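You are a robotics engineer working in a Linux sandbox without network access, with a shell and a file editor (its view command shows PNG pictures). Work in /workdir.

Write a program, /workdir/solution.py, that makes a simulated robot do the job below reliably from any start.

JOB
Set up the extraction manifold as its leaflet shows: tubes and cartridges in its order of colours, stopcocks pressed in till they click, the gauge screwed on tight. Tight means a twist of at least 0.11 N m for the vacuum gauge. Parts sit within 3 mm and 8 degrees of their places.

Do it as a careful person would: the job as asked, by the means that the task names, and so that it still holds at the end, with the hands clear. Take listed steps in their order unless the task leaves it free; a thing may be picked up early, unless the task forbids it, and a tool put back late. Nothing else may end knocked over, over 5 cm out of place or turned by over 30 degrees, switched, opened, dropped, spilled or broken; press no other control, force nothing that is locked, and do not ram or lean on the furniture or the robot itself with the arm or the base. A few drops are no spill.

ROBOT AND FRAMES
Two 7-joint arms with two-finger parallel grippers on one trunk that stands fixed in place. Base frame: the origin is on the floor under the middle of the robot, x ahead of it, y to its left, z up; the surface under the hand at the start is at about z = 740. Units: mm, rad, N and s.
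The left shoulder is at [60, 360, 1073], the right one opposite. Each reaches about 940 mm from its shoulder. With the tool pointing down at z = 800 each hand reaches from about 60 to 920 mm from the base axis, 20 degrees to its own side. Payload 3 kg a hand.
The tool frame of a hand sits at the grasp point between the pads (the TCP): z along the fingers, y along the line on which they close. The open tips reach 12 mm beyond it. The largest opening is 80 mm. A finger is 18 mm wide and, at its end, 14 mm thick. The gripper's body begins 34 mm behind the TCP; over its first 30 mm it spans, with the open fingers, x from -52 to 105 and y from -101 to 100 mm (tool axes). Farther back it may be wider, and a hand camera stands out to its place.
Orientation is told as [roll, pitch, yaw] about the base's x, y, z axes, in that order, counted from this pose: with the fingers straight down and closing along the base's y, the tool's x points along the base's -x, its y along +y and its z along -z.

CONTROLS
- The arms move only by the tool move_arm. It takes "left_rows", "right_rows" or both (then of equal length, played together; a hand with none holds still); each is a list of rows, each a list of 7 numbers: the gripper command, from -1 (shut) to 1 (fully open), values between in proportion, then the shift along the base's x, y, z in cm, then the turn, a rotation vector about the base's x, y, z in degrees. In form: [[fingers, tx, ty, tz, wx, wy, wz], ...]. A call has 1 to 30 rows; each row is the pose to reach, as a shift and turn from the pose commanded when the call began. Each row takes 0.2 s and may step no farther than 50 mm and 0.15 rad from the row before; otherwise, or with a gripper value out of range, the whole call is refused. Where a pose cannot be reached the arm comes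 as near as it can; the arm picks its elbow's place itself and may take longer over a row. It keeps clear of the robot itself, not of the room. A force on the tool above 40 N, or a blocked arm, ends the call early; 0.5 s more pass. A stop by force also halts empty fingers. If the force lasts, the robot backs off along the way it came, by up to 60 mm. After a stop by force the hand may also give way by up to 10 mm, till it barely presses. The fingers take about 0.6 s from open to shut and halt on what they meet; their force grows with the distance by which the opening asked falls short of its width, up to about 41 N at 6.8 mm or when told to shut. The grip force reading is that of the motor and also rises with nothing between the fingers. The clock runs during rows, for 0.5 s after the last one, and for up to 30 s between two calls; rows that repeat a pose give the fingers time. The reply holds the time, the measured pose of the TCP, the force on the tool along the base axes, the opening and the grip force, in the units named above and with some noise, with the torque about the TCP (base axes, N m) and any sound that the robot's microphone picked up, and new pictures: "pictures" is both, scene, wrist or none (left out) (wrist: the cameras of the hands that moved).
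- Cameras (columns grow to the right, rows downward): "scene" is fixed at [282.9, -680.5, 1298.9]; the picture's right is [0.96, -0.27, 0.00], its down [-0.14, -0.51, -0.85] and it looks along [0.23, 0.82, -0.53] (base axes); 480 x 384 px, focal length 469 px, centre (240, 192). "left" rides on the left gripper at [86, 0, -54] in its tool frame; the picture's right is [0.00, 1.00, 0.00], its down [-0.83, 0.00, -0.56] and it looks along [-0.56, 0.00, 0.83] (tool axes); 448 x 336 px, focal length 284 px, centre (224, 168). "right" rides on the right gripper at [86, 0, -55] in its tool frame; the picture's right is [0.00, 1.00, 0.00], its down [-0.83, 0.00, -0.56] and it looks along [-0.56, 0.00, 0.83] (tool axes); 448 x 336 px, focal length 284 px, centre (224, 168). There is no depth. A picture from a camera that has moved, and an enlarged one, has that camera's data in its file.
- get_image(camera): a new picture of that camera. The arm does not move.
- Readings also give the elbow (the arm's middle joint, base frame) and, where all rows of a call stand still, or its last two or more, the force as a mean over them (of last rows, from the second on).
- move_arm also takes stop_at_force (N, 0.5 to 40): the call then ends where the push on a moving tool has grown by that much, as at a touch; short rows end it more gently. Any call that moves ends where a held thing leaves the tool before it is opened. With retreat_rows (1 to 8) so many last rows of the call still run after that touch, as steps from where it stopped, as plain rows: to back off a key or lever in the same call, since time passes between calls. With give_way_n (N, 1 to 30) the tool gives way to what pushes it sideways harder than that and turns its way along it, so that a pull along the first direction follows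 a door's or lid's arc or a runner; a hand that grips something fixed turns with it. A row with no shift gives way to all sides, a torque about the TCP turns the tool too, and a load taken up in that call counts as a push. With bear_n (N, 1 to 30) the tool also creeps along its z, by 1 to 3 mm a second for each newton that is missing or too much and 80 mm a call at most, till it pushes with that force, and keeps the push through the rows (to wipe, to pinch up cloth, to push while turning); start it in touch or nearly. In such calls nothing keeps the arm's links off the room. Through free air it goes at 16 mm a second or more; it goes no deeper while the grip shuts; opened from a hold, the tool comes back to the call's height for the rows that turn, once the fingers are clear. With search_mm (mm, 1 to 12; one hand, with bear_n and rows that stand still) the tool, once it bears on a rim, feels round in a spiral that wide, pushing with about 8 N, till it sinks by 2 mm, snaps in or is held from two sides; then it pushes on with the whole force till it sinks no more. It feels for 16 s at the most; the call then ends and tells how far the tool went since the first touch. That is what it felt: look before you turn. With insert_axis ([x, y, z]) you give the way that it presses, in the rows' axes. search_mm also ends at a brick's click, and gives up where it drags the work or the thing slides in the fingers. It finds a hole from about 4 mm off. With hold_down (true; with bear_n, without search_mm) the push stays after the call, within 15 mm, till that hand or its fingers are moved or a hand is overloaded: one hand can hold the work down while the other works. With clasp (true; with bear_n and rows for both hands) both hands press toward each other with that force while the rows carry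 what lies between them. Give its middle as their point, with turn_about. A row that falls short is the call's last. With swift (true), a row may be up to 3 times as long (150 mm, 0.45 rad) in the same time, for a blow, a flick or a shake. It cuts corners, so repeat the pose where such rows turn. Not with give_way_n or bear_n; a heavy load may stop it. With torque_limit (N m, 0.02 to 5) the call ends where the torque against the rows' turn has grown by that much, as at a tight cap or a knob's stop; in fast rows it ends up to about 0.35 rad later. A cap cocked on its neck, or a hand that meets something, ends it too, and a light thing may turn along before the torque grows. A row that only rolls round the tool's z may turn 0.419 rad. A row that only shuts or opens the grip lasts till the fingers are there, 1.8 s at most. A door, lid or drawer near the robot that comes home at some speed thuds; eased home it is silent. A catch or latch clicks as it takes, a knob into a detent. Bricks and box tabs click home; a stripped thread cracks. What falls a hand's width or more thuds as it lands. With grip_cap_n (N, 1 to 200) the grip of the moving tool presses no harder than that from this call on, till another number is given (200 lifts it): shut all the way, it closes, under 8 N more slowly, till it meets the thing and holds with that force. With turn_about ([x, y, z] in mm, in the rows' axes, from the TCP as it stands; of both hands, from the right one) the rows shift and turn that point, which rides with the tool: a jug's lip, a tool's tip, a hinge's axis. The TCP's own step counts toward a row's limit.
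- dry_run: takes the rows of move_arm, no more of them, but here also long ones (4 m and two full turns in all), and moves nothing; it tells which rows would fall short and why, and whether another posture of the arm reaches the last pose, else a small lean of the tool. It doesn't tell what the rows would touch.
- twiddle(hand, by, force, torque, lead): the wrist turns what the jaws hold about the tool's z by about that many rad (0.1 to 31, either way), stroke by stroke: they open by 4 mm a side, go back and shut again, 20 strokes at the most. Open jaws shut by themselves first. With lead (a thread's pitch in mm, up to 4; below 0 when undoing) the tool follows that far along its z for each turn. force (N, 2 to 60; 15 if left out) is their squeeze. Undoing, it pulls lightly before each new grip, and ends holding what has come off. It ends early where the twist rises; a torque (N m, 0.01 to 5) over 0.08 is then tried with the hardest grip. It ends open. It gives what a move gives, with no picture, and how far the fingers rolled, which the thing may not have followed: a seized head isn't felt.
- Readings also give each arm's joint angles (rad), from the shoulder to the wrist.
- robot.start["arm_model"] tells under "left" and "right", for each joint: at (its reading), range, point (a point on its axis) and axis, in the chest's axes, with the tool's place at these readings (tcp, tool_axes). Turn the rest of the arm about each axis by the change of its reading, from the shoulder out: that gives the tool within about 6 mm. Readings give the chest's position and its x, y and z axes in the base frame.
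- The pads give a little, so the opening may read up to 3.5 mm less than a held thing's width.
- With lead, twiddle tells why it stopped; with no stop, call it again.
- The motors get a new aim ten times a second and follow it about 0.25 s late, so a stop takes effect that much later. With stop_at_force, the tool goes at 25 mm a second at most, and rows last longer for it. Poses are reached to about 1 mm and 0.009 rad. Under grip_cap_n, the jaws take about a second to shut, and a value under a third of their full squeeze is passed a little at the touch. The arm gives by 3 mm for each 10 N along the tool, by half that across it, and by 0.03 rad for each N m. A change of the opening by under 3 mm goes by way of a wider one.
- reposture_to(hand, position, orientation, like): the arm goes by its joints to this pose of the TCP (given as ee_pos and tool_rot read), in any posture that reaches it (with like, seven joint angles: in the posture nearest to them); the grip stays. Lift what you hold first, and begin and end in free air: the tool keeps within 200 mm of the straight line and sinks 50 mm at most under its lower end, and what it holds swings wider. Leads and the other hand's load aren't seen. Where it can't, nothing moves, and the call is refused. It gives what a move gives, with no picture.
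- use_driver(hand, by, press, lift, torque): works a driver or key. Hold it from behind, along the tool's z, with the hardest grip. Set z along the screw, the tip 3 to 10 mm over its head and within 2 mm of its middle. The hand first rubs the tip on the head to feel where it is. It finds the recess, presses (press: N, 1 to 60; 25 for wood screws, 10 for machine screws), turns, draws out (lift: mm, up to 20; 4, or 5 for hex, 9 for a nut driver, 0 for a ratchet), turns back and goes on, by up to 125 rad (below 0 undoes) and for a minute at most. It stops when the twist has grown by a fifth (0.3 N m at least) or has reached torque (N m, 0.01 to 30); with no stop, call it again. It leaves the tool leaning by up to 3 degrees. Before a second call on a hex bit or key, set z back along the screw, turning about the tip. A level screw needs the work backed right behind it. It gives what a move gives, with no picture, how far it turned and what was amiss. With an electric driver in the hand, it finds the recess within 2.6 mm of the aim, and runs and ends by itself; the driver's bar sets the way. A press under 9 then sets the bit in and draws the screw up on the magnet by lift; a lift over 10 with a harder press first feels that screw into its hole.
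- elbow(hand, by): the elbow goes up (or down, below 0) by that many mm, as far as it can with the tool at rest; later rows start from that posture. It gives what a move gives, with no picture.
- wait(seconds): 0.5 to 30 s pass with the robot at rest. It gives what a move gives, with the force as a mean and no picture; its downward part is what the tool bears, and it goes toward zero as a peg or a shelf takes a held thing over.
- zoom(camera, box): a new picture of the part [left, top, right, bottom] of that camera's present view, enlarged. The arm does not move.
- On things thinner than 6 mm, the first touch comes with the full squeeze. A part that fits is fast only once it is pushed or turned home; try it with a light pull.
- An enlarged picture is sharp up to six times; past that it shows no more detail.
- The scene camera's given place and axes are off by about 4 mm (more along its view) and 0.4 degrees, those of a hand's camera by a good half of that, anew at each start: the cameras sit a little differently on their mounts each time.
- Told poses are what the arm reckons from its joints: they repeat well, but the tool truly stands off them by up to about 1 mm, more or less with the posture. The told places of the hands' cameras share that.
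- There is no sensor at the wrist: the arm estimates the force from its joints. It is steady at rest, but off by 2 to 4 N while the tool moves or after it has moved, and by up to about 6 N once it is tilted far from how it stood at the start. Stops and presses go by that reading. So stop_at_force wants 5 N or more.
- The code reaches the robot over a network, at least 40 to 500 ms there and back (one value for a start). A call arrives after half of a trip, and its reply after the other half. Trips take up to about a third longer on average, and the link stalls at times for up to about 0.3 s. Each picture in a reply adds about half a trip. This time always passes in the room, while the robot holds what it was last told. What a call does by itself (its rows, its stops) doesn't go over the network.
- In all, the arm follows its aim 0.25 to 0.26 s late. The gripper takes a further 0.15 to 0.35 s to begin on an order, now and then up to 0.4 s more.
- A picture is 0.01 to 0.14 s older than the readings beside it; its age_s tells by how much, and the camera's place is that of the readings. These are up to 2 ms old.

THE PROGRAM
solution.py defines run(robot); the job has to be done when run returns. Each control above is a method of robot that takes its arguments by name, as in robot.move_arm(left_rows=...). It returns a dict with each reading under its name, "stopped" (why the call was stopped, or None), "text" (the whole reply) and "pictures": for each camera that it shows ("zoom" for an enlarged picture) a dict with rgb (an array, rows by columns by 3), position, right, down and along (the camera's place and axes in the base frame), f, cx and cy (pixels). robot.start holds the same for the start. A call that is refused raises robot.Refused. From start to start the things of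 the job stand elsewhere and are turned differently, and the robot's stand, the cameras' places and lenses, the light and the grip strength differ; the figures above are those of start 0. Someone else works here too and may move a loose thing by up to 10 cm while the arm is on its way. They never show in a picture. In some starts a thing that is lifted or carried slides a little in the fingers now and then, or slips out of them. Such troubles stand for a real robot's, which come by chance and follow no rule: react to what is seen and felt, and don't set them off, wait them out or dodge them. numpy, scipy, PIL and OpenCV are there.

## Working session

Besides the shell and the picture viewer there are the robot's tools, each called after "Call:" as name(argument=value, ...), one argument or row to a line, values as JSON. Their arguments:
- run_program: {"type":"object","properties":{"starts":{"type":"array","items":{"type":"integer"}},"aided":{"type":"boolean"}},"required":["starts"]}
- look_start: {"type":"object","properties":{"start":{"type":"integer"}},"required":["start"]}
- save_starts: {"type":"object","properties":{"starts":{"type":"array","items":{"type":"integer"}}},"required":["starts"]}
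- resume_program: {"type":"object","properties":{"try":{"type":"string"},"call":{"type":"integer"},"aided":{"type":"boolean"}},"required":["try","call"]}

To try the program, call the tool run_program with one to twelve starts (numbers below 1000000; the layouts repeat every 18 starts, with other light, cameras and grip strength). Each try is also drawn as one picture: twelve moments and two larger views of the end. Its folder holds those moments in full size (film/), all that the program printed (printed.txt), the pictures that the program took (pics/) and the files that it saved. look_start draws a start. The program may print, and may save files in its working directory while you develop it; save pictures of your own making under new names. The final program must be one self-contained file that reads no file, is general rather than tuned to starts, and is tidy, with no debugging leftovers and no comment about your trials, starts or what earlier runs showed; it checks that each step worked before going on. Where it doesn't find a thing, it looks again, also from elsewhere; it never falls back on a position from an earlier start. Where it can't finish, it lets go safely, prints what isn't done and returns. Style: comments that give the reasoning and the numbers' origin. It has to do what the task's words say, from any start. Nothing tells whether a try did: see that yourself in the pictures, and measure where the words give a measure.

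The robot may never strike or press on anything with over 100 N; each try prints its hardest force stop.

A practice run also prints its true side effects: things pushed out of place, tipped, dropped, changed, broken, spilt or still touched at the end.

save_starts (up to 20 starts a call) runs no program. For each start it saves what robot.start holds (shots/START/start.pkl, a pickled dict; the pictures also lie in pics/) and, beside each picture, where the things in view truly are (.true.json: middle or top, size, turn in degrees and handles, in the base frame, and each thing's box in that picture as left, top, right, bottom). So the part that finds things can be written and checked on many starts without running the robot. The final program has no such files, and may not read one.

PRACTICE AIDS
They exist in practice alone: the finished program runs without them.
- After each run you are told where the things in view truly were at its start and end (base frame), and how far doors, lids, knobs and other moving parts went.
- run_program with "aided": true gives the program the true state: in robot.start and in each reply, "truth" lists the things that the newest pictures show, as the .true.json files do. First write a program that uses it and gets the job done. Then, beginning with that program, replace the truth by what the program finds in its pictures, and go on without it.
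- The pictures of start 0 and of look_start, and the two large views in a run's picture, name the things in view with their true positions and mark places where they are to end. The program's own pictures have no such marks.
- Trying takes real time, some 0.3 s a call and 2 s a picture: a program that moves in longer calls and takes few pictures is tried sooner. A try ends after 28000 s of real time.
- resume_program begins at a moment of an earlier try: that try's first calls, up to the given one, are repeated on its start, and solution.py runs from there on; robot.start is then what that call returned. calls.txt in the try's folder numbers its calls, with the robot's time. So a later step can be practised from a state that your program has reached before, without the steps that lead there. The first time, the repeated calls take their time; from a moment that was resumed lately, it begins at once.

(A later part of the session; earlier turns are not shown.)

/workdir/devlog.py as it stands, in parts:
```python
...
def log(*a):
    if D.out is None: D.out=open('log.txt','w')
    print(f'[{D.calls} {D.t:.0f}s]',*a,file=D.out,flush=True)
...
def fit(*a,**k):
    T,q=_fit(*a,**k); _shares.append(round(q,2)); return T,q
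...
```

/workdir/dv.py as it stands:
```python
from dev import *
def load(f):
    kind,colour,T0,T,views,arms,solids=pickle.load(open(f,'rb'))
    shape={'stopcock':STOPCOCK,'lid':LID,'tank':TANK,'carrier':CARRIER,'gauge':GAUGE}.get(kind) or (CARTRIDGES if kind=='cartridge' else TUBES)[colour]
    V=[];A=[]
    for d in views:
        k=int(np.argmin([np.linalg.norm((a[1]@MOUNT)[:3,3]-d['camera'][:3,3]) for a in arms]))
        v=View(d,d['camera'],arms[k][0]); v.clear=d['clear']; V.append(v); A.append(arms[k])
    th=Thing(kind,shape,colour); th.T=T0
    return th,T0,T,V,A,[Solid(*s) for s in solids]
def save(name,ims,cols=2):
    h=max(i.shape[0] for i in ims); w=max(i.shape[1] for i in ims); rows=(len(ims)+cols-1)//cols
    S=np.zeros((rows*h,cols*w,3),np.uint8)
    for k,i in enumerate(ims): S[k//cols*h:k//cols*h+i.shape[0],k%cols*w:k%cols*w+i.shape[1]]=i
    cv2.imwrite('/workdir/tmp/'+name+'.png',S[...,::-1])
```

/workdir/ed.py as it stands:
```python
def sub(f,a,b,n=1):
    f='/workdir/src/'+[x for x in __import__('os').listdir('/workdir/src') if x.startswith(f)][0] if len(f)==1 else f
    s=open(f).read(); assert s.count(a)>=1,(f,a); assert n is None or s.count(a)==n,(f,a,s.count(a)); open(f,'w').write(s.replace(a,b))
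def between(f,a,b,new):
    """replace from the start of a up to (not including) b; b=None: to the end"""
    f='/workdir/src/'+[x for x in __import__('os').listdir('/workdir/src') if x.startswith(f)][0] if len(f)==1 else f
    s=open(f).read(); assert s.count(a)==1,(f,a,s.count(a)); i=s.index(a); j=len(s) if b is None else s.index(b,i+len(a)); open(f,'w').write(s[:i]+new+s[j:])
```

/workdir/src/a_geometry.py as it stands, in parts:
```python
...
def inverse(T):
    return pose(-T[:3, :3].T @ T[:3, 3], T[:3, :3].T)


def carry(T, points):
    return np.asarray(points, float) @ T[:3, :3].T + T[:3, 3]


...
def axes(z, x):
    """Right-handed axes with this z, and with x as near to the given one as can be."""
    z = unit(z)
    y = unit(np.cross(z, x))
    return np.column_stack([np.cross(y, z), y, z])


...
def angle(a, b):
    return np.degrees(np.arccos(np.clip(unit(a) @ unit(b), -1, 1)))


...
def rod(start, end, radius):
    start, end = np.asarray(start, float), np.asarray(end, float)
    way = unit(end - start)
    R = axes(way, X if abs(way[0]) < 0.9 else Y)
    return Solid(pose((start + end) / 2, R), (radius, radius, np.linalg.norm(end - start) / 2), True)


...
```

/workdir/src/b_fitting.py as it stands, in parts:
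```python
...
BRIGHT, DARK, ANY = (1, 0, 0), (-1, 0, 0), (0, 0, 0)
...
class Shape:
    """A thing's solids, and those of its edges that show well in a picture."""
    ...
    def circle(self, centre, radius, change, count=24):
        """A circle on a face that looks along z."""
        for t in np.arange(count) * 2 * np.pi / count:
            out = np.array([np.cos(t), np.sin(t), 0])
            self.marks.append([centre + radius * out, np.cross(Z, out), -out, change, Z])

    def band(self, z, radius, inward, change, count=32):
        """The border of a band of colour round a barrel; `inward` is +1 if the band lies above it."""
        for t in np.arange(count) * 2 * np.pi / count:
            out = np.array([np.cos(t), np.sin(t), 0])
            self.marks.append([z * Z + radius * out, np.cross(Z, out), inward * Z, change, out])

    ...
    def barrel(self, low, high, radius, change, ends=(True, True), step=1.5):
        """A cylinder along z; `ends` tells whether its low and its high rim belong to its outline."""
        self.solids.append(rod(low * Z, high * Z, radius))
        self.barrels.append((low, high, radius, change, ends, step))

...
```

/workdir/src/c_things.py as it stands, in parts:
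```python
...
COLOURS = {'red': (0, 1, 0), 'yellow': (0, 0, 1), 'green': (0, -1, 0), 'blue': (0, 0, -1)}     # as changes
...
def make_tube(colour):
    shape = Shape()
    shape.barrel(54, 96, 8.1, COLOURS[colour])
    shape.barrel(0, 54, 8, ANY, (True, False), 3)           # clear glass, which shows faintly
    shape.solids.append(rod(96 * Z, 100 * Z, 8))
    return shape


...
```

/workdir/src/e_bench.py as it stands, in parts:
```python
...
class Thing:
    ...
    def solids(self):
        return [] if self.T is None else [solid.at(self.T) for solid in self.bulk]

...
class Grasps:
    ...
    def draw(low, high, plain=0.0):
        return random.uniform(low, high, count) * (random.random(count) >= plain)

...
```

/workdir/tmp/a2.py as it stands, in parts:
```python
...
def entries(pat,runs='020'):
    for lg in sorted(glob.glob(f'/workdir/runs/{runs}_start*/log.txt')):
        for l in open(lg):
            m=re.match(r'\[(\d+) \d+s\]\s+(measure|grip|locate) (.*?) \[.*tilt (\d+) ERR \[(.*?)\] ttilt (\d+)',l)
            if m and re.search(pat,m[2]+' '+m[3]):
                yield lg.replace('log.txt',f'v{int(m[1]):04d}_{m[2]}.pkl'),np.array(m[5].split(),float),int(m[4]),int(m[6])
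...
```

```bash
cd /workdir; cp -r src src_021; cat tmp/simA.txt tmp/simB.txt | cut -c1-330; cat > lg.sh <<'E'
#!/bin/bash
# lg.sh run start from to : log lines between call numbers
awk -v a=$3 -v b=$4 '{ if (match($0,/^\[[0-9]+/)) n=substr($0,2,RLENGTH-1)+0; if(n>=a&&n<=b) print }' /workdir/runs/$1_start$2/log.txt | sed -E 's/ +/ /g; s/! move_arm \["?.?stopped in row ([0-9]+) \((left|right) hand\): the force on the tool changed by as much as was asked[^]]*(, .heard[^]]*)?\]/touch \1\3/; s/; the commanded pose is now the measured one//; s/\[ /[/g; s/ \]/]/g; s/<run_path>.Trouble: //; s/np.float64//g' | cut -c1-${5:-220}
E
chmod +x lg.sh; ./lg.sh 021 13 45 200 | awk 'NR<22 || NR>58'
```

```text
5 [500. 158.] ok cpu 111 t 746 carrL6 tankR6 ~sL2 ~sL4 tankR6 lidL3 sL2 sR2 sR3 sL4 sR4 sR3 cL7 cR7 cL8 cR5 gaugR3
4 [650. 158.] ok cpu 276 t 753 tL4 sR6 ~sR4 sR2 sL4 ~sL5 sR3 ~sL5 sL6 ~cL3 cL2 cR7 ~cR8 cR5 cR4 gaugR3
Trouble: there is no clear spot for the stopcock.
Trouble: no hand has room to take the red cartridge.
Trouble: no hand has room to take the red cartridge.
Trouble: no hand has room to take the red cartridge.
Trouble: no hand has room to take the red cartridge.
Trouble: no hand has room to take the red cartridge.
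16 [500.   8.] FAIL it went wrong 5 times over [('red cartridge', array([  80., -520.]), 30), ('blue cartridge', array([ 100., -130.]), -33), ('gauge', array([-166.,  -34.]), 70)] cpu 232 t 734 tankR3 ~sL4 tankR3 sL2 sR6 sR3 sL8 ~sL8 sR6 sL5 cR5 cL5 ~cR2 ~cR2 ~cR2 ~cR2 ~cR2
1 [550. 108.] ok cpu 169 t 737 carrL4 sR3 ~sR2 sR2 ~sR3 sL2 ~sR4 sL2 ~cL6 cR2 cR6 cL5 ~cL6 cR2 gaugR5
Trouble: the left hand cannot get where it should.
Trouble: the left hand cannot get where it should.
Trouble: the left hand cannot get where it should.
Trouble: the left hand cannot get where it should.
Trouble: the left hand cannot get where it should.
3 [500.  58.] FAIL it went wrong 5 times over [('red cartridge', array([  12., -202.]), -111), ('green cartridge', array([-259., -367.]), 129), ('blue cartridge', array([  80., -460.]), -120), ('gauge', array([-145.,  -28.]), 58)] cpu 202 t 650 lidL3 sR7 ~sL5 sR3 sR4 ~cR3 ~sL3 sR4 ~cR2 ~sR5 sR2 sR4 cR2 noroutel[ 330.  560. 1130.
Trouble: no hand has room to take the blue cartridge.
Trouble: no hand has room to take the blue cartridge.
Trouble: no hand has room to take the blue cartridge.
Trouble: no hand has room to take the blue cartridge.
Trouble: no hand has room to take the blue cartridge.
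6 [600. 108.] FAIL it went wrong 5 times over [('blue cartridge', array([ 20., 260.]), 30), ('gauge', array([-161.,  152.]), 48)] cpu 739 t 793 tankR2 ~sL2 tankR2 sL2 sR9 ~sR5 sR4 ~sR6 sR2 sR4 cL7 cR3 cL2 ~cR2 ~cL3 ~cL2 ~cL2 ~cL2
7 [600. 158.] ok cpu 269 t 712 sR2 sR6 ~sL4 sR3 ~cR2 ~sR4 sR2 cL2 cL5 cR5 cR6 gaugL4
8 [650.  58.] ok cpu 256 t 818 tankL2 ~sR3 ~cL2 tankL2 sR2 sR4 sL2 ~sR6 sR4 ~cR3 ~sR4 sR2 cL2 cL6 cL9 cR2 gaugR2
9 [500.   8.] ok cpu 116 t 741 sL3 sR3 ~sL6 sR3 ~sL8 sL2 cL2 ~cL3 cR3 cL2 ~cL5 cR5 gaugR5
10 [650. 108.] ok cpu 256 t 730 tL5 tR3 tankL2 ~cL2 tankL2 sL4 sR2 sR4 ~sR4 sL2 ~sR4 sR2 sR4 cL2 cR3 cL4 cR2 gaugR3
11 [550. 108.] ok cpu 116 t 662 carrL4 sR2 sL4 sL3 ~sL3 sL2 ~sL5 sL2 ~cR2 cR2 ik cR8 norouter[ 626. -275.  819.][ 0.2  0.2 -1. ]->[ 626. -275.  799.][ 0.2  0.2 -1. ] ik ik ik cL5 cR2 gaugR3
14 [500. 108.] ok cpu 148 t 718 carrR4 tankR2 ~sR3 tankR2 lidL3 sL2 sR2 ~sL2 sL2 ~sR4 sR2 cR2 cR7 cL2 cR7 gaugR5
17 [500.   8.] ok cpu 151 t 736 tankR3 ~cL2 tankR3 sR4 sR3 sL7 ~sL3 sL2 ~sR4 sR2 cR2 cL2 cL2 cL8 gaugR5
12 [600.   8.] ok cpu 232 t 797 tankR2 ~sR2 ~cL2 tankR2 sR2 sR2 ~sR7 sR5 ~cR3 ~sR6 sR2 cR2 cR3 cL2 cR2 gaugR3
15 [500. 208.] ok cpu 254 t 635 carrL6 lidL3 sR3 sR3 sL4 sL4 ~sL2 sR2 sR4 cR3 cL2 cR6 cL5 gaugR3
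Trouble: no hand has room to take the blue cartridge.
2 [550. 108.] ok cpu 519 t 767 carrL4 tankR4 ~sL2 ~cL3 tankR4 sL2 sR4 sL5 sL5 cR2 ~cR2 cL3 cL2 ~cL8 cR2 gaugR3
[47 113s] measure carrier [0.6] moved [-0. 0.5 0.1] [-0. -0. -0.] at [699. 108. 813.] tilt 0 ERR [-0.7 -0.5 -0.2] ttilt 0 dyaw -0.4
[47 113s] STEP stand_tube red 69.0 state46 cpu 35 pics 22
[47 113s] PICK red tube
[50 124s] measure red tube [0.71] moved [-2.7 -1.8 -0.] [-0. -0. 0.] at [760. -173. 797.] tilt 0 ERR [0.3 0.7 0.9] ttilt 0
[50 124s] grasp red tube right cost 1.5 toolz [0. -0. -1.] w 26 axis [-0. -0. -1.] at [-0. -0. 99.]
[55 132s] holds right p[760.4 -173.4 891.1] z[0. -0. -1.] F[-0.9, 0.0, -1.7] gap 15.4 gf 25.5
[56 132s] grip red tube [0.62, 0.63] slid [-0.4 -0.2 1.3] [0. -1. 0.] at [761. -173. 840.] tilt 1 ERR [0.7 1.3 -0.9] ttilt 1 
[58 134s] grip red tube [0.74, 0.76] slid [0.5 -0. -0.6] [0. 0. 0.] at [667. -89. 840.] tilt 0 ERR [0.8 1.3 0.] ttilt 1 
[60 139s] touch 9
[60 139s] lower red tube off [-0.3 0.4 30.] right p[666.5 -87.2 874.2] z[-0. -0.02 -1.] F[-1.3, -0.3, -0.2] gap 15.4 gf 25.1
[62 139s] grip red tube [0.73, 0.73] slid [0.3 0.1 -0.2] [-0. 0. -0.] at [667. -89. 831.] tilt 1 ERR [0.7 1.4 0.6] ttilt 1 
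[64 143s] touch 10
[64 143s] lower red tube off [0.2 0.5 29.6] right p[666.8 -87.7 873.6] z[0. -0.01 -1.] F[-0.6, 1.7, 0.3] gap 15.4 gf 25.4
[66 144s] grip red tube [0.72, 0.73] slid [0.2 0.2 -0.] [-1. 0. -0.] at [667. -89. 831.] tilt 0 ERR [0.7 0.4 0.6] ttilt 1 
[68 148s] touch 9
[68 148s] lower red tube off [-0.1 -0.3 31.] right p[666.7 -86. 875.] z[0.01 -0.01 -1.] F[-0.9, 0.2, 0.3] gap 15.4 gf 25.0
[70 149s] grip red tube [0.75, 0.76] slid [0.1 -0. -0.1] [-0. 0. -0.] at [668. -86. 831.] tilt 0 ERR [0.7 0.8 0.6] ttilt 1 
[73 157s] lower red tube off [-0.8 0.1 2.7] right p[666.7 -89.8 846.7] z[0. -0.01 -1.] F[-3.0, -0.5, 5.1] gap 15.4 gf 25.2
[77 161s] measure red tube [0.72] moved [-1.4 -1.1 -0.] [0. 0. -0.] at [666. -90. 797.] tilt 0 ERR [0.6 0.4 0.8] ttilt 0
[77 161s] PICK red tube
[80 172s] measure red tube [0.53] moved [-1.4 -0.9 -0.1] [0. 0. -0.] at [664. -91. 797.] tilt 0 ERR [-0.8 -0.6 0.7] ttilt 0
[140 258s] touch 6
[140 258s] lower yellow tube off [-0.1 1. 47.2] right p[699.6 143.5 911.] z[0.01 0.09 -1.] F[1.5, 0.9, 1.8] gap 15.4 gf 20.5
[142 259s] grip yellow tube [0.61, 0.64] slid [0.2 0. -0.3] [-0. 1. -0.] at [699. 141. 869.] tilt 1 ERR [0.1 3.8 -1.8] ttilt 7 
[144 262s] touch 5
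[144 262s] lower yellow tube off [-0.3 -0.2 48.] right p[698.8 135.8 911.5] z[0.02 0.09 -1.] F[-0.5, 0.4, 2.1] gap 15.4 gf 20.6
[146 263s] grip yellow tube [0.6, 0.57] slid [-0. -0. -0.1] [0. 0. -0.] at [699. 133. 870.] tilt 1 ERR [0.2 4.3 -2.] ttilt 7 
[148 266s] touch 6
[148 266s] lower yellow tube off [0.9 0.3 47.7] right p[698.3 142.6 911.1] z[0.02 0.1 -0.99] F[0.1, -0.2, 0.8] gap 15.4 gf 20.2
[150 267s] grip yellow tube [0.59, 0.61] slid [0.2 0. 0.] [-0. -0. 0.] at [698. 140. 869.] tilt 0 ERR [0.2 4.4 -2.] ttilt 7 
[152 271s] touch 6
[152 271s] lower yellow tube off [0. 0.7 47.8] right p[701.2 136.6 911.3] z[0.02 0.1 -0.99] F[-0.9, -0.6, 0.0] gap 15.4 gf 20.2
[154 271s] grip yellow tube [0.59, 0.57] slid [0.1 -0. -0.2] [0. 1. -0.] at [702. 134. 871.] tilt 1 ERR [0.7 4.4 -2.2] ttilt 8 
[156 275s] touch 6
[156 275s] lower yellow tube off [-0.9 0.1 48.1] right p[696.9 136.3 911.5] z[0.01 0.11 -0.99] F[-1.7, -0.7, 1.0] gap 15.4 gf 21.1
[158 275s] grip yellow tube [0.58, 0.52] slid [0.1 -0. -0.2] [-0. 1. 0.] at [697. 133. 870.] tilt 1 ERR [0.6 3.3 -1.1] ttilt 8 
[160 279s] touch 6
[160 279s] lower yellow tube off [-0. 0.1 47.6] right p[701.2 142.7 910.8] z[0.02 0.12 -0.99] F[0.1, -0.1, 0.3] gap 15.4 gf 20.6
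[162 280s] grip yellow tube [0.58, 0.62] slid [0.2 -0.1 -0.4] [0. 1. -0.] at [702. 140. 870.] tilt 2 ERR [0.9 3. -1.4] ttilt 7 
[164 283s] touch 6
[164 283s] lower yellow tube off [0.3 0.9 48.6] right p[696. 139.3 911.5] z[0.01 0.15 -0.99] F[0.6, 0.7, 0.7] gap 15.4 gf 20.9
[166 284s] grip yellow tube [0.56, 0.56] slid [0.3 0. -0.2] [-0. -0. 0.] at [696. 138. 870.] tilt 0 ERR [0.5 3.7 -0.9] ttilt 6 
[168 287s] touch 6
[168 287s] lower yellow tube off [0.1 0.2 48.5] right p[703. 139.6 911.2] z[0.02 0.14 -0.99] F[1.8, -0.3, 0.0] gap 15.4 gf 20.9
[169 288s] TROUBLE the yellow tube does not go in
[172 294s] touch 4
[172 294s] lower yellow tube off [0.6 -0.2 20.9] right p[761. -89.7 867.8] z[-0.01 0.14 -0.99] F[1.6, 1.9, -0.3] gap 15.4 gf 20.7
[175 298s] PICK yellow tube
[177 300s] measure yellow tube [0.16] moved [0. 0. 0.] [0. 0. 0.] at [760. -92. 818.] tilt 1 ERR [0.1 40.1 22.4] ttilt 0
[179 305s] measure yellow tube [0.03] moved [0. 0. 0.] [0. 0. 0.] at [760. -92. 818.] tilt 1 ERR [0.1 40.1 22.4] ttilt 0
[182 313s] measure yellow tube [0.0] moved [0. 0. 0.] [0. 0. 0.] at [760. -92. 818.] tilt 1 ERR [0.1 40.1 22.4] ttilt 0
[182 313s] TROUBLE the yellow tube is not where it should be
[186 316s] locate yellow tube [0.42, 0.3] True p [760. -23. 752.] at [758. -45. 755.] tilt 90 ERR [-0.9 1.2 -15.2] ttilt 110
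[186 316s] SHIFT stopcock
[186 316s] PICK stopcock
[186 316s] TROUBLE no hand has room to take the stopcock
[187 327s] SHIFT stopcock
[187 327s] PICK stopcock
[187 327s] TROUBLE no hand has room to take the stopcock
[188 336s] SHIFT stopcock
[188 336s] PICK stopcock
[188 336s] TROUBLE no hand has room to take the stopcock
[189 345s] Traceback (most recent call last):
 File "solution.py", line 2040, in _
 try: f(self)
 ~^^^^^^
 File "solution.py", line 1669, in do
 self.attempt(self.stand_tube, next(tube for tube in bench.tubes if tube.colour == colour), y)
 ~~~~~~~~~~~~^^^^^^^^^^^^^^^^^^^^^^^^^^^^^^^^^^^^^^^^^^^^^^^^^^^^^^^^^^^^^^^^^^^^^^^^^^^^^^^^^
 File "solution.py", line 1982, in <lambda>
 f=getattr(cls,name); setattr(cls,name,lambda self,*a,**k:g(f,self,*a,**k))
 ~^^^^^^^^^^^^^^^
 File "solution.py", line 2033, in _
 f(self,step,*a)
 ~^^^^^^^^^^^^^^
 File "solution.py", line 1661, in attempt
 raise Trouble(f'it went wrong {TRIES} times over')
it went wrong 5 times over
```

```bash
cd /workdir; ./lg.sh 021 13 81 122; cat > tmp/sh.py <<'E'
"""sh.py run start call... : dumps with the fitted outline"""
from a2 import *
ims=[]; run,st=sys.argv[1:3]
for c in sys.argv[3:]:
    if ':' in c: st,c=c.split(':')
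    f=sorted(glob.glob(f'/workdir/runs/{run}_start{st}/v{int(c):04d}_*.pkl'))[0]
    th,T0,T,V,A,S=load(f); im=draw(V[0],[(th.shape,T)] if T is not None else [],1.0); cv2.putText(im,f'{st}:{c}',(4,14),0,.5,(255,255,0)); ims.append(im)
save('a1',ims,min(3,len(ims)))
E
cd tmp; python sh.py 021 13 $(ls ../runs/021_start13 | grep -E 'v01[01].*grip' | cut -c2-5 | head -5) 142
```

```text
[85 180s] holds left p[663.5 -90.6 890.5] z[-0. -0. -1.] F[-0.7, 0.3, -2.2] gap 15.4 gf 20.5
[86 180s] grip red tube [0.54, 0.56] slid [-0.6 0.1 0.5] [-0. -0. -0.] at [664. -91. 841.] tilt 1 ERR [-1.3 -1.4 -1.1] ttilt 0 
[88 184s] grip red tube [0.56, 0.55] slid [-0.3 0.1 0.6] [0. -1. 0.] at [699. 177. 940.] tilt 1 ERR [-1.7 -2. -1.9] ttilt 0 
[91 193s] lower red tube off [-0.6 0.2 -0.3] left p[699.4 178.2 863.] z[-0. 0.01 -1.] F[0.8, -1.2, -2.1] gap 15.4 gf 20.4
[95 197s] measure red tube [0.41] moved [-0.9 0.5 -0.] [0. 0. -0.] at [699. 178. 810.] tilt 0 ERR [-1.1 -1. -0.8] ttilt 0
[95 197s] STEP stand_tube yellow 29.0 state94 cpu 40 pics 33
[95 197s] PICK yellow tube
[98 207s] measure yellow tube [0.79] moved [-1.5 -1.4 0.] [0. -0. -0.] at [761. -89. 797.] tilt 0 ERR [0.5 1.1 0.8] ttilt 0
[98 207s] grasp yellow tube right cost 5.9 toolz [-0. 0.14 -0.99] w 26 axis [-0.14 0. -0.99] at [13.8 -0. 98.]
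[103 215s] holds right p[759.8 -89.5 890.2] z[-0. 0.14 -0.99] F[0.6, 0.0, -3.7] gap 15.4 gf 20.6
[104 215s] grip yellow tube [0.8, 0.62] slid [0.3 -0.2 -0.5] [0. 1. -0.] at [760. -89. 842.] tilt 1 ERR [1. 0.8 0.6] ttilt 0 
[106 218s] grip yellow tube [0.76, 0.77] slid [-0.5 0. 1.] [-0. -2. 0.] at [699. 139. 940.] tilt 2 ERR [0.1 2.5 -1.2] ttilt 1 
[108 225s] touch 23
[108 225s] lower yellow tube off [1.3 -0.2 48.8] right p[700.4 136.5 911.7] z[0.01 0.13 -0.99] F[1.8, -0.2, 0.5] gap 15.4 gf 20.0
[110 226s] grip yellow tube [0.63, 0.63] slid [0.2 0.1 0.6] [-0. -1. 0.] at [699. 137. 870.] tilt 1 ERR [0.2 2.3 -2.1] ttilt 2 
[112 229s] touch 6
[112 229s] lower yellow tube off [-0.3 0.9 48.1] right p[699.5 137.9 911.7] z[0. 0.11 -0.99] F[-1.0, -0.2, -0.3] gap 15.4 gf 20.9
[114 230s] grip yellow tube [0.61, 0.62] slid [0.2 0.1 0.7] [-0. -2. 0.] at [699. 139. 869.] tilt 2 ERR [0. 3.7 -1.7] ttilt 3 
[116 234s] touch 6
[116 234s] lower yellow tube off [0.4 -0.1 47.1] right p[699.6 140.4 911.4] z[0.01 0.07 -1.] F[-0.3, 1.2, -0.7] gap 15.4 gf 20.8
[118 234s] grip yellow tube [0.63, 0.66] slid [0.3 0.1 -0.3] [0. 1. -0.] at [699. 139. 869.] tilt 1 ERR [0.5 3.9 -1.8] ttilt 6 
[120 238s] touch 6
[120 238s] lower yellow tube off [0.1 -0. 47.6] right p[699.6 136.3 911.6] z[0.01 0.08 -1.] F[0.8, 0.7, 1.5] gap 15.4 gf 20.3
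[122 239s] grip yellow tube [0.6, 0.6] slid [0.2 0.1 0.] [-0. -0. 0.] at [699. 135. 869.] tilt 0 ERR [0.2 4. -1.8] ttilt 6 
```

View /workdir/tmp/a1.png

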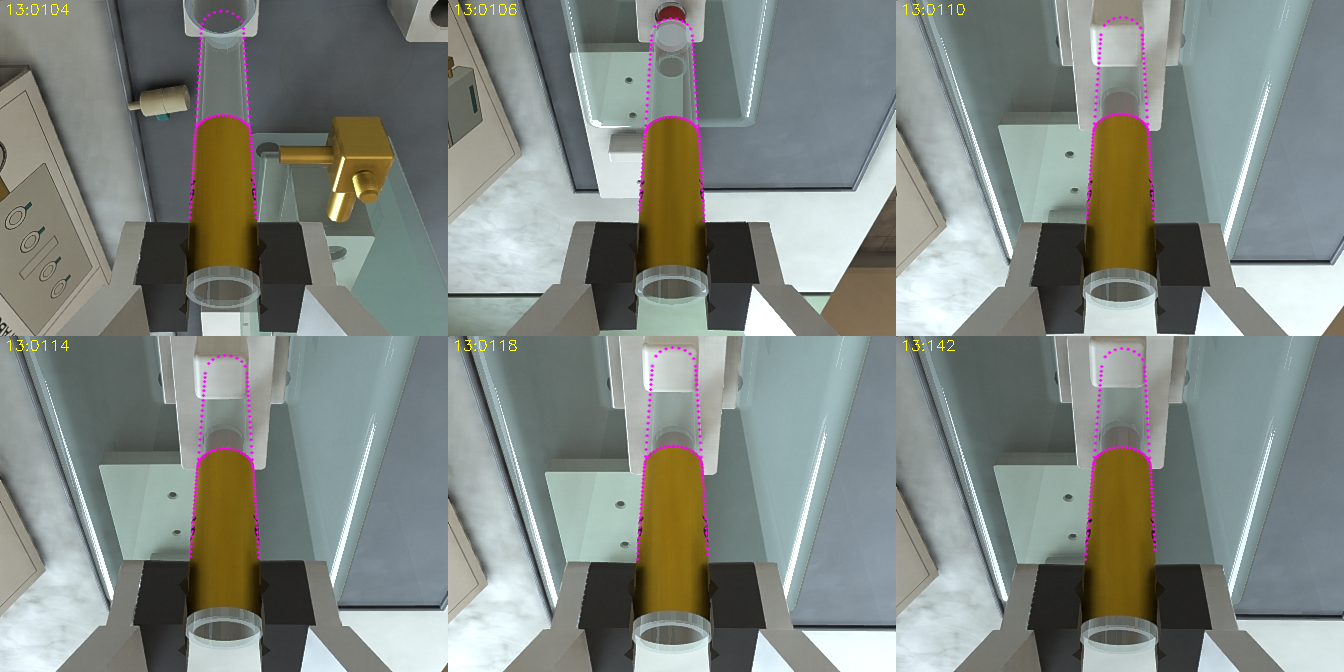

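```bash
cd /workdir/tmp; cat > a13.py <<'E'
from a2 import *
ims=[]; seen=set()
L=[]
for f,err,tilt,tt in entries('(grip|measure) .*tube','021'):
    if 'measure' in f: first=True
    elif first: L.append(f); first=False
print(len(L))
for f in L[1::5][:6]:
    th,T0,T,V,A,S=load(f)
    sh=Shape(); 
    for z in (0,54,96): sh.band(z,8,1,ANY,60)
    sh.circle(100*Z,8,ANY,60); sh.barrel(0,100,8,ANY)
    v=V[0]; v.clear[:]=1
    ims.append(draw(v,[(sh,T0)],2.2)[:,330:660])
save('a1',ims,6)
E
python a13.py
```

```text
31
```

View /workdir/tmp/a1.png

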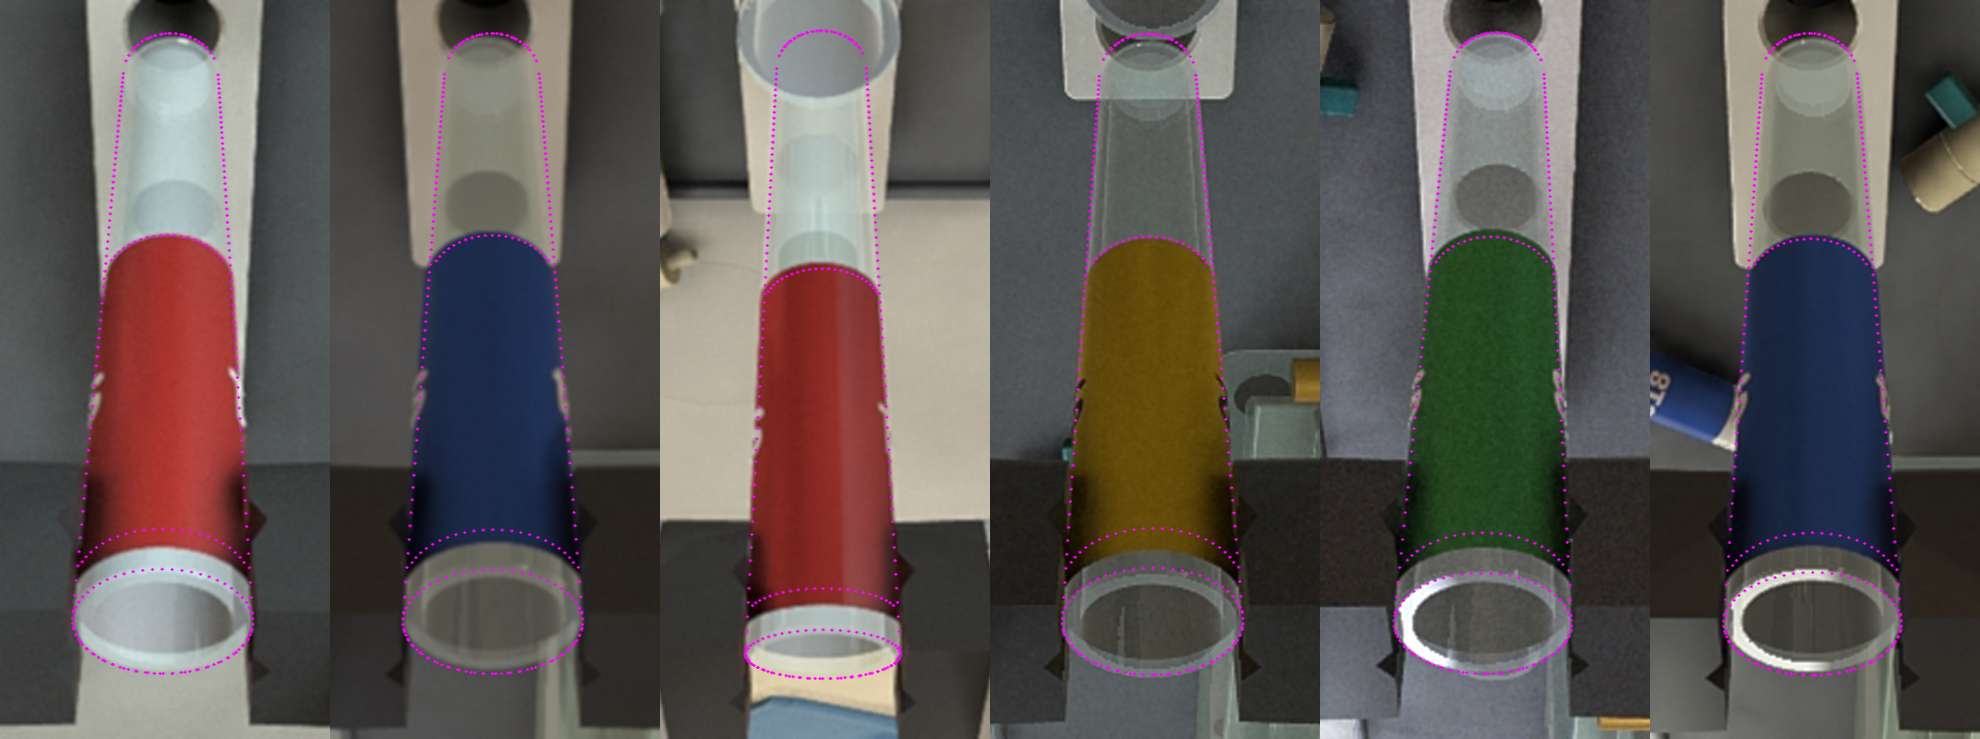

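```bash
cd /workdir/tmp; cat > a14.py <<'E'
from a2 import *
def mk(colour,lo,hi,bot):
    shape = Shape()
    shape.barrel(lo, hi, 8.1, COLOURS[colour], (True, False))
    shape.band(hi, 8.1, -1, COLOURS[colour], 48)
    shape.barrel(hi, 100, 8, ANY, (False, True),1)
    shape.barrel(bot, lo, 8, ANY, (True, False), 3)
    return shape
L=[];first=False
for f,err,tilt,tt in entries('(grip|measure) .*tube','021'):
    if 'measure' in f: first=True
    else: L.append((f,err,tt,first,load(f))); first=False
def gfit(sh,T0,V,A):
    tool=A[0][1] if len(A)==1 else None; basis = axes(T0[:3, 2], np.cross(tool[:3, 1], T0[:3, 2])); fits=[]
    for reach, slide, swing in ((2, 1.5, 3), (7, 4, 8)):
        fits.append(fit(sh,T0,V,reach,(slide,.4,slide,.7,swing,.7),basis,(),carry(inverse(T0)@tool,3.35*Z),4))
    return fits[fits[1][1] > fits[0][1] + 0.06]
for par in [(54,97.7,.7),(53.6,97.7,.7),(54,98,.7),(53.6,98,1),(53,97.7,1)]:
    E=[];Q=[]
    for f,err,tt,first,(th,T0,T,V,A,S) in L:
        if not first: continue
        T2,q=gfit(mk(th.colour,*par),T0,V,A); R=A[0][1][:3,:3]; E.append(np.r_[(carry(T2,0*Z)-carry(T0,0*Z))@R,(carry(T2,100*Z)-carry(T0,100*Z))@R]); Q.append(q)
    print(par,np.mean(E,0),np.std(E,0),np.abs(E).max(0),np.mean(Q).round(2))
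G=None
for f,err,tt,first,(th,T0,T,V,A,S) in L:
    if 'start13' in f and th.colour=='yellow':
        tool=A[0][1]; G=T0 if G is None else tool@g
        T2,q=gfit(mk(th.colour,54,97.7,.7),G,V,A); g=inverse(tool)@T2; true=carry(T,50*Z)-err
        print(f[-13:-9],(carry(T2,50*Z)-true).round(1),round(angle(T2[:3,2],Z),1),tt,round(q,2),end=' | ')
E
python a14.py
```

```text
(54, 97.7, 0.7) [-0.33  0.06  0.37 -0.42 -0.04  0.48] [1.06 0.54 0.48 1.01 0.05 0.9 ] [4.4  1.55 1.68 5.38 0.14 4.85] 0.67
(53.6, 97.7, 0.7) [-0.76  0.1   0.5  -0.55 -0.05  0.5 ] [0.59 0.51 0.42 0.47 0.06 0.42] [2.18 1.6  1.1  1.41 0.2  1.1 ] 0.66
(54, 98, 0.7) [-0.53  0.1   0.26 -0.01 -0.05  0.34] [0.86 0.51 0.53 0.97 0.06 0.88] [3.05 1.54 2.17 4.68 0.2  4.58] 0.67
(53.6, 98, 1) [-0.99  0.11  0.36 -0.12 -0.05  0.35] [0.73 0.51 0.38 0.49 0.06 0.39] [3.17 1.58 0.99 1.06 0.18 0.99] 0.64
(53, 97.7, 1) [-1.39  0.13  0.69 -0.85 -0.06  0.69] [0.81 0.52 0.39 0.47 0.07 0.4 ] [3.5  1.66 1.34 1.78 0.21 1.35] 0.61
0104 [1.  1.  0.4] 0.5 0 0.81 | 0106 [ 0.1  1.8 -0.4] 1.2 1 0.68 | 0110 [ 0.2  0.5 -0.8] 2.0 2 0.63 | 0114 [-0.   0.9  0.3] 3.6 3 0.6 | 0118 [0.4 1.4 0.1] 6.6 6 0.64 | 0122 [0.2 1.3 0.2] 6.2 6 0.6 | 0126 [-0.2  1.6 -0.2] 6.7 6 0.6 | 0130 [ 0.5  0.8 -0.5] 7.9 7 0.64 | 0134 [ 0.2  1.4 -0.6] 7.0 6 0.61 | 0138 [-0.2  1.2 -0.3] 7.9 7 0.64 | 0142 [0.  1.  0.1] 7.9 7 0.63 | 0146 [ 0.2  1.5 -0.2] 7.9 7 0.63 | 0150 [ 0.1  1.4 -0.1] 8.0 7 0.63 | 0154 [ 0.5  1.5 -0.4] 8.3 8 0.64 | 0158 [0.6 0.6 0.6] 8.2 8 0.62 | 0162 [0.8 0.7 0. ] 8.0 7 0.66 | 0166 [0.5 1.2 0.4] 6.7 6 0.64 | 
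```

```bash
cd /workdir; python - <<'E'
from ed import *
sub('c','''    shape.barrel(54, 96, 8.1, COLOURS[colour])
    shape.barrel(0, 54, 8, ANY, (True, False), 3)           # clear glass, which shows faintly
    shape.solids.append(rod(96 * Z, 100 * Z, 8))''','''    shape.barrel(54, 97.9, 8.1, COLOURS[colour], (True, False))
    shape.band(97.9, 8.1, -1, COLOURS[colour], 48)
    shape.barrel(97.9, 100, 8, ANY, (False, True), 1)
    shape.barrel(0.7, 54, 8, ANY, (True, False), 3)         # clear glass, which shows faintly''')
E
./lg.sh 021 5 128 230 | grep -v '^ ' | head -60; ./lg.sh 021 19 150 225 | head -70
```

```text
[131 287s] measure tank [0.08] moved [0. 0. 0.] [0. 0. 0.] at [363. 357. 812.] tilt 0 ERR [23.1 -3.6 -2.2] ttilt 3 dyaw -1.5
[135 300s] measure tank [0.08] moved [0. 0. 0.] [0. 0. 0.] at [363. 357. 812.] tilt 0 ERR [23.1 -3.6 -2.2] ttilt 3 dyaw -1.5
[135 300s] TROUBLE the tank is not where it should be
[140 311s] measure tank [0.41] moved [-9. 2.4 -3.5] [1. 4. 1.] at [340. 362. 808.] tilt 4 ERR [0.2 0.8 -6.1] ttilt 3 dyaw 0.2
[140 311s] PICK tank
[144 323s] measure tank [0.35] moved [1.4 8.6 0.2] [-4. -0. -1.] at [341. 375. 810.] tilt 5 ERR [0.6 14.1 -3.9] ttilt 3 dyaw -1.3
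[144 323s] grasp tank right cost 9.5 toolz [-0.06 0.08 -0.99] w 18 axis [-0.14 0. -0.99] at [16.4 -40.5 116.9]
[149 333s] holds right p[303.6 407.6 885.4] z[-0.08 0.09 -0.99] F[-0.2, 0.0, -17.2] gap 10.9 gf 23.5
[154 348s] TROUBLE the right hand cannot get where it should
[155 350s] ! move_arm ['stopped in row 3 (right hand): the held thing left the tool']
[176 408s] TROUBLE the tank is nowhere to be seen
[198 468s] TROUBLE the tank is nowhere to be seen
[220 528s] TROUBLE the tank is nowhere to be seen
[221 531s] Traceback (most recent call last):
it went wrong 5 times over

[151 302s] grip stopcock [0.35, 0.42] slid [-2. -0. 1.5] [0. 2. 0.] at [554. 45. 921.] tilt 2 ERR [-0.5 1.6 -0.3] ttilt 3 
[153 305s] lower stopcock off [-0.3 0.5 0.] right p[554.2 27.6 916.5] z[-0.24 0.68 -0.69] F[-0.6, 1.2, -0.1] gap 12.9 gf 20.7
[156 309s] PICK stopcock
[159 316s] measure stopcock [0.5] moved [0.2 -1. -0.2] [-0. -0. -0.] at [555. 41. 900.] tilt 0 ERR [-0.3 -0.1 0.3] ttilt 0
[159 316s] grasp stopcock right cost 2.9 toolz [-0. -0. -1.] w 24 axis [0. 0. -1.] at [0. 0. 24.]
[164 324s] holds right p[550.6 37.9 961.7] z[-0.01 -0. -1.] F[-0.3, -1.1, -1.9] gap 13.5 gf 21.0
[165 324s] grip stopcock [0.59, 0.59] slid [-0. 0.1 0.7] [-0. -2. -0.] at [555. 41. 945.] tilt 2 ERR [-0.3 -0.3 -1.] ttilt 0 
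[168 331s] grip stopcock [0.66, 0.66] slid [-0.3 -0. 0.1] [0. -0. -1.] at [546. 137. 921.] tilt 1 ERR [-1.2 0.4 -0.4] ttilt 2 
[170 335s] ! move_arm ['heard: snap']
[170 335s] lower stopcock off [-0.3 -0.4 1.8] right p[550.3 137.6 914.9] z[-0. -0.04 -1.] F[0.0, -0.6, 3.8] gap 13.5 gf 21.0
[174 339s] measure stopcock [0.56] moved [0. -2.1 -0.1] [0. -0. -2.] at [545. 135. 899.] tilt 0 ERR [-0.6 -0.5 0.2] ttilt 0
[174 339s] STEP press_stopcock -29.0 state173 cpu 63 pics 50
[174 339s] PICK stopcock
[178 353s] locate stopcock [0.38, 0.36, 0.36, 0.38, 0.33, 0.13, 0.14, 0.13, 0.15, 0.14] True p [330. 71. 749.] at [330. 78. 748.] tilt 88 ERR [-0.1 -0.1 1.7] ttilt 90
[178 353s] grasp stopcock left cost 6.9 toolz [0.52 0.35 -0.78] w 25 axis [-0.76 -0. -0.65] at [10.4 0. 24.2]
[183 362s] holds left p[322.8 64.5 805.8] z[0.53 0.35 -0.77] F[-1.1, 1.3, -0.1] gap 12.3 gf 20.8
[184 362s] grip stopcock [0.16, 0.24] slid [0. 0. 0.] [0. 0. 0.] at [333. 78. 792.] tilt 88 ERR [1.6 1. 6.3] ttilt 77 
[187 369s] grip stopcock [0.14, 0.2] slid [0. 0. 0.] [0. 0. 0.] at [545. 177. 920.] tilt 0 ERR [2.4 5.9 -1.6] ttilt 12 
[189 372s] lower stopcock off [0.8 0.4 3.1] left p[551.9 190. 923.1] z[-0.04 -0.76 -0.65] F[-1.0, 0.8, 9.1] gap 12.3 gf 21.3
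[191 373s] grip stopcock [0.16, 0.19] slid [0. 0. 0.] [0. 0. 0.] at [546. 178. 909.] tilt 0 ERR [1.6 6.6 -1.7] ttilt 12 
[193 376s] lower stopcock off [0.4 0.3 2.8] left p[551.5 190. 922.8] z[-0.04 -0.76 -0.64] F[0.1, 1.5, 9.3] gap 12.3 gf 20.9
[195 377s] grip stopcock [0.16, 0.16] slid [0. 0. 0.] [0. 0. 0.] at [545. 177. 909.] tilt 0 ERR [2. 7. -2.] ttilt 15 
[197 380s] lower stopcock off [1.1 1. 2.5] left p[552.2 188.5 922.5] z[-0.04 -0.76 -0.65] F[-0.8, 1.4, 9.0] gap 12.3 gf 21.2
[199 380s] grip stopcock [0.16, 0.14] slid [0. 0. 0.] [0. 0. 0.] at [546. 175. 909.] tilt 0 ERR [1.7 8.2 -1.8] ttilt 18 
[201 383s] lower stopcock off [0.2 0.9 2.1] left p[551.5 192.5 922.1] z[-0.04 -0.76 -0.65] F[0.0, 1.0, 5.9] gap 12.2 gf 21.2
[204 387s] PICK stopcock
[206 392s] measure stopcock [0.19] moved [0. 0. 0.] [0. 0. 0.] at [545. 177. 900.] tilt 0 ERR [2.5 -7.5 3.3] ttilt 90
[208 397s] measure stopcock [0.19] moved [0. 0. 0.] [0. 0. 0.] at [545. 177. 900.] tilt 0 ERR [2.5 -7.5 3.3] ttilt 90
[210 401s] measure stopcock [0.58] moved [-2.2 5.2 -0.] [-0. -0. -4.] at [543. 183. 900.] tilt 0 ERR [0.3 -2. 3.3] ttilt 90
[210 401s] grasp stopcock left cost 4.8 toolz [-0. -0. -1.] w 24 axis [-0. -0. -1.] at [-0. -0. 24.]
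[218 418s] measure stopcock [0.2] moved [0. 0. 0.] [0. 0. 0.] at [543. 183. 900.] tilt 0 ERR [4.3 -3. 3.3] ttilt 90
[220 422s] measure stopcock [0.3] moved [-3.8 4.2 0.] [0. 0. 14.] at [539. 186. 900.] tilt 0 ERR [0.5 0. 3.3] ttilt 90
[220 422s] TROUBLE the fingers missed the stopcock
[221 424s] PICK stopcock
[223 428s] measure stopcock [0.16] moved [0. 0. 0.] [0. 0. 0.] at [539. 186. 900.] tilt 0 ERR [0.5 0. 3.3] ttilt 90
[225 433s] measure stopcock [0.19] moved [0. 0. 0.] [0. 0. 0.] at [539. 186. 900.] tilt 0 ERR [0.5 0. 3.3] ttilt 90
```

```bash
cd /workdir; ./lg.sh 021 5 110 130 | grep -v '^ '; cd tmp; python sh.py 021 19 178 184 187 210 220 5:131 5:140 5:144 5:135
```

```text
[111 236s] lower blue tube off [-0. -0.3 0.2] right p[499.1 85.2 862.7] z[0. -0.01 -1.] F[-1.1, -1.1, 0.7] gap 15.4 gf 19.3
[115 240s] measure blue tube [0.41] moved [0.1 0.9 -0.] [-0. 0. -0.] at [499. 87. 810.] tilt 0 ERR [0.4 -0.5 -0.7] ttilt 0
[115 240s] STEP move_tank state114 cpu 53 pics 37
[115 240s] PICK tank
[117 256s] measure tank [0.25] moved [-0.3 2. -0.8] [-0. 0. 0.] at [500. 130. 810.] tilt 0 ERR [-0.3 1.1 -1.5] ttilt 0 dyaw 0.3
[117 256s] grasp tank right cost 5.8 toolz [-0. 0.14 -0.99] w 18 axis [-0.14 0. -0.99] at [16.4 -40.5 116.9]
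[122 265s] holds right p[459.2 158.6 888.4] z[-0.01 0.14 -0.99] F[-0.3, -1.4, -18.4] gap 11.8 gf 22.7
[124 270s] lower tank off [-7.1 5.7 17.3] right p[315.8 390.5 874.7] z[0.07 0.15 -0.99] F[-15.9, 0.0, 15.0] gap 12.2 gf 22.7
```

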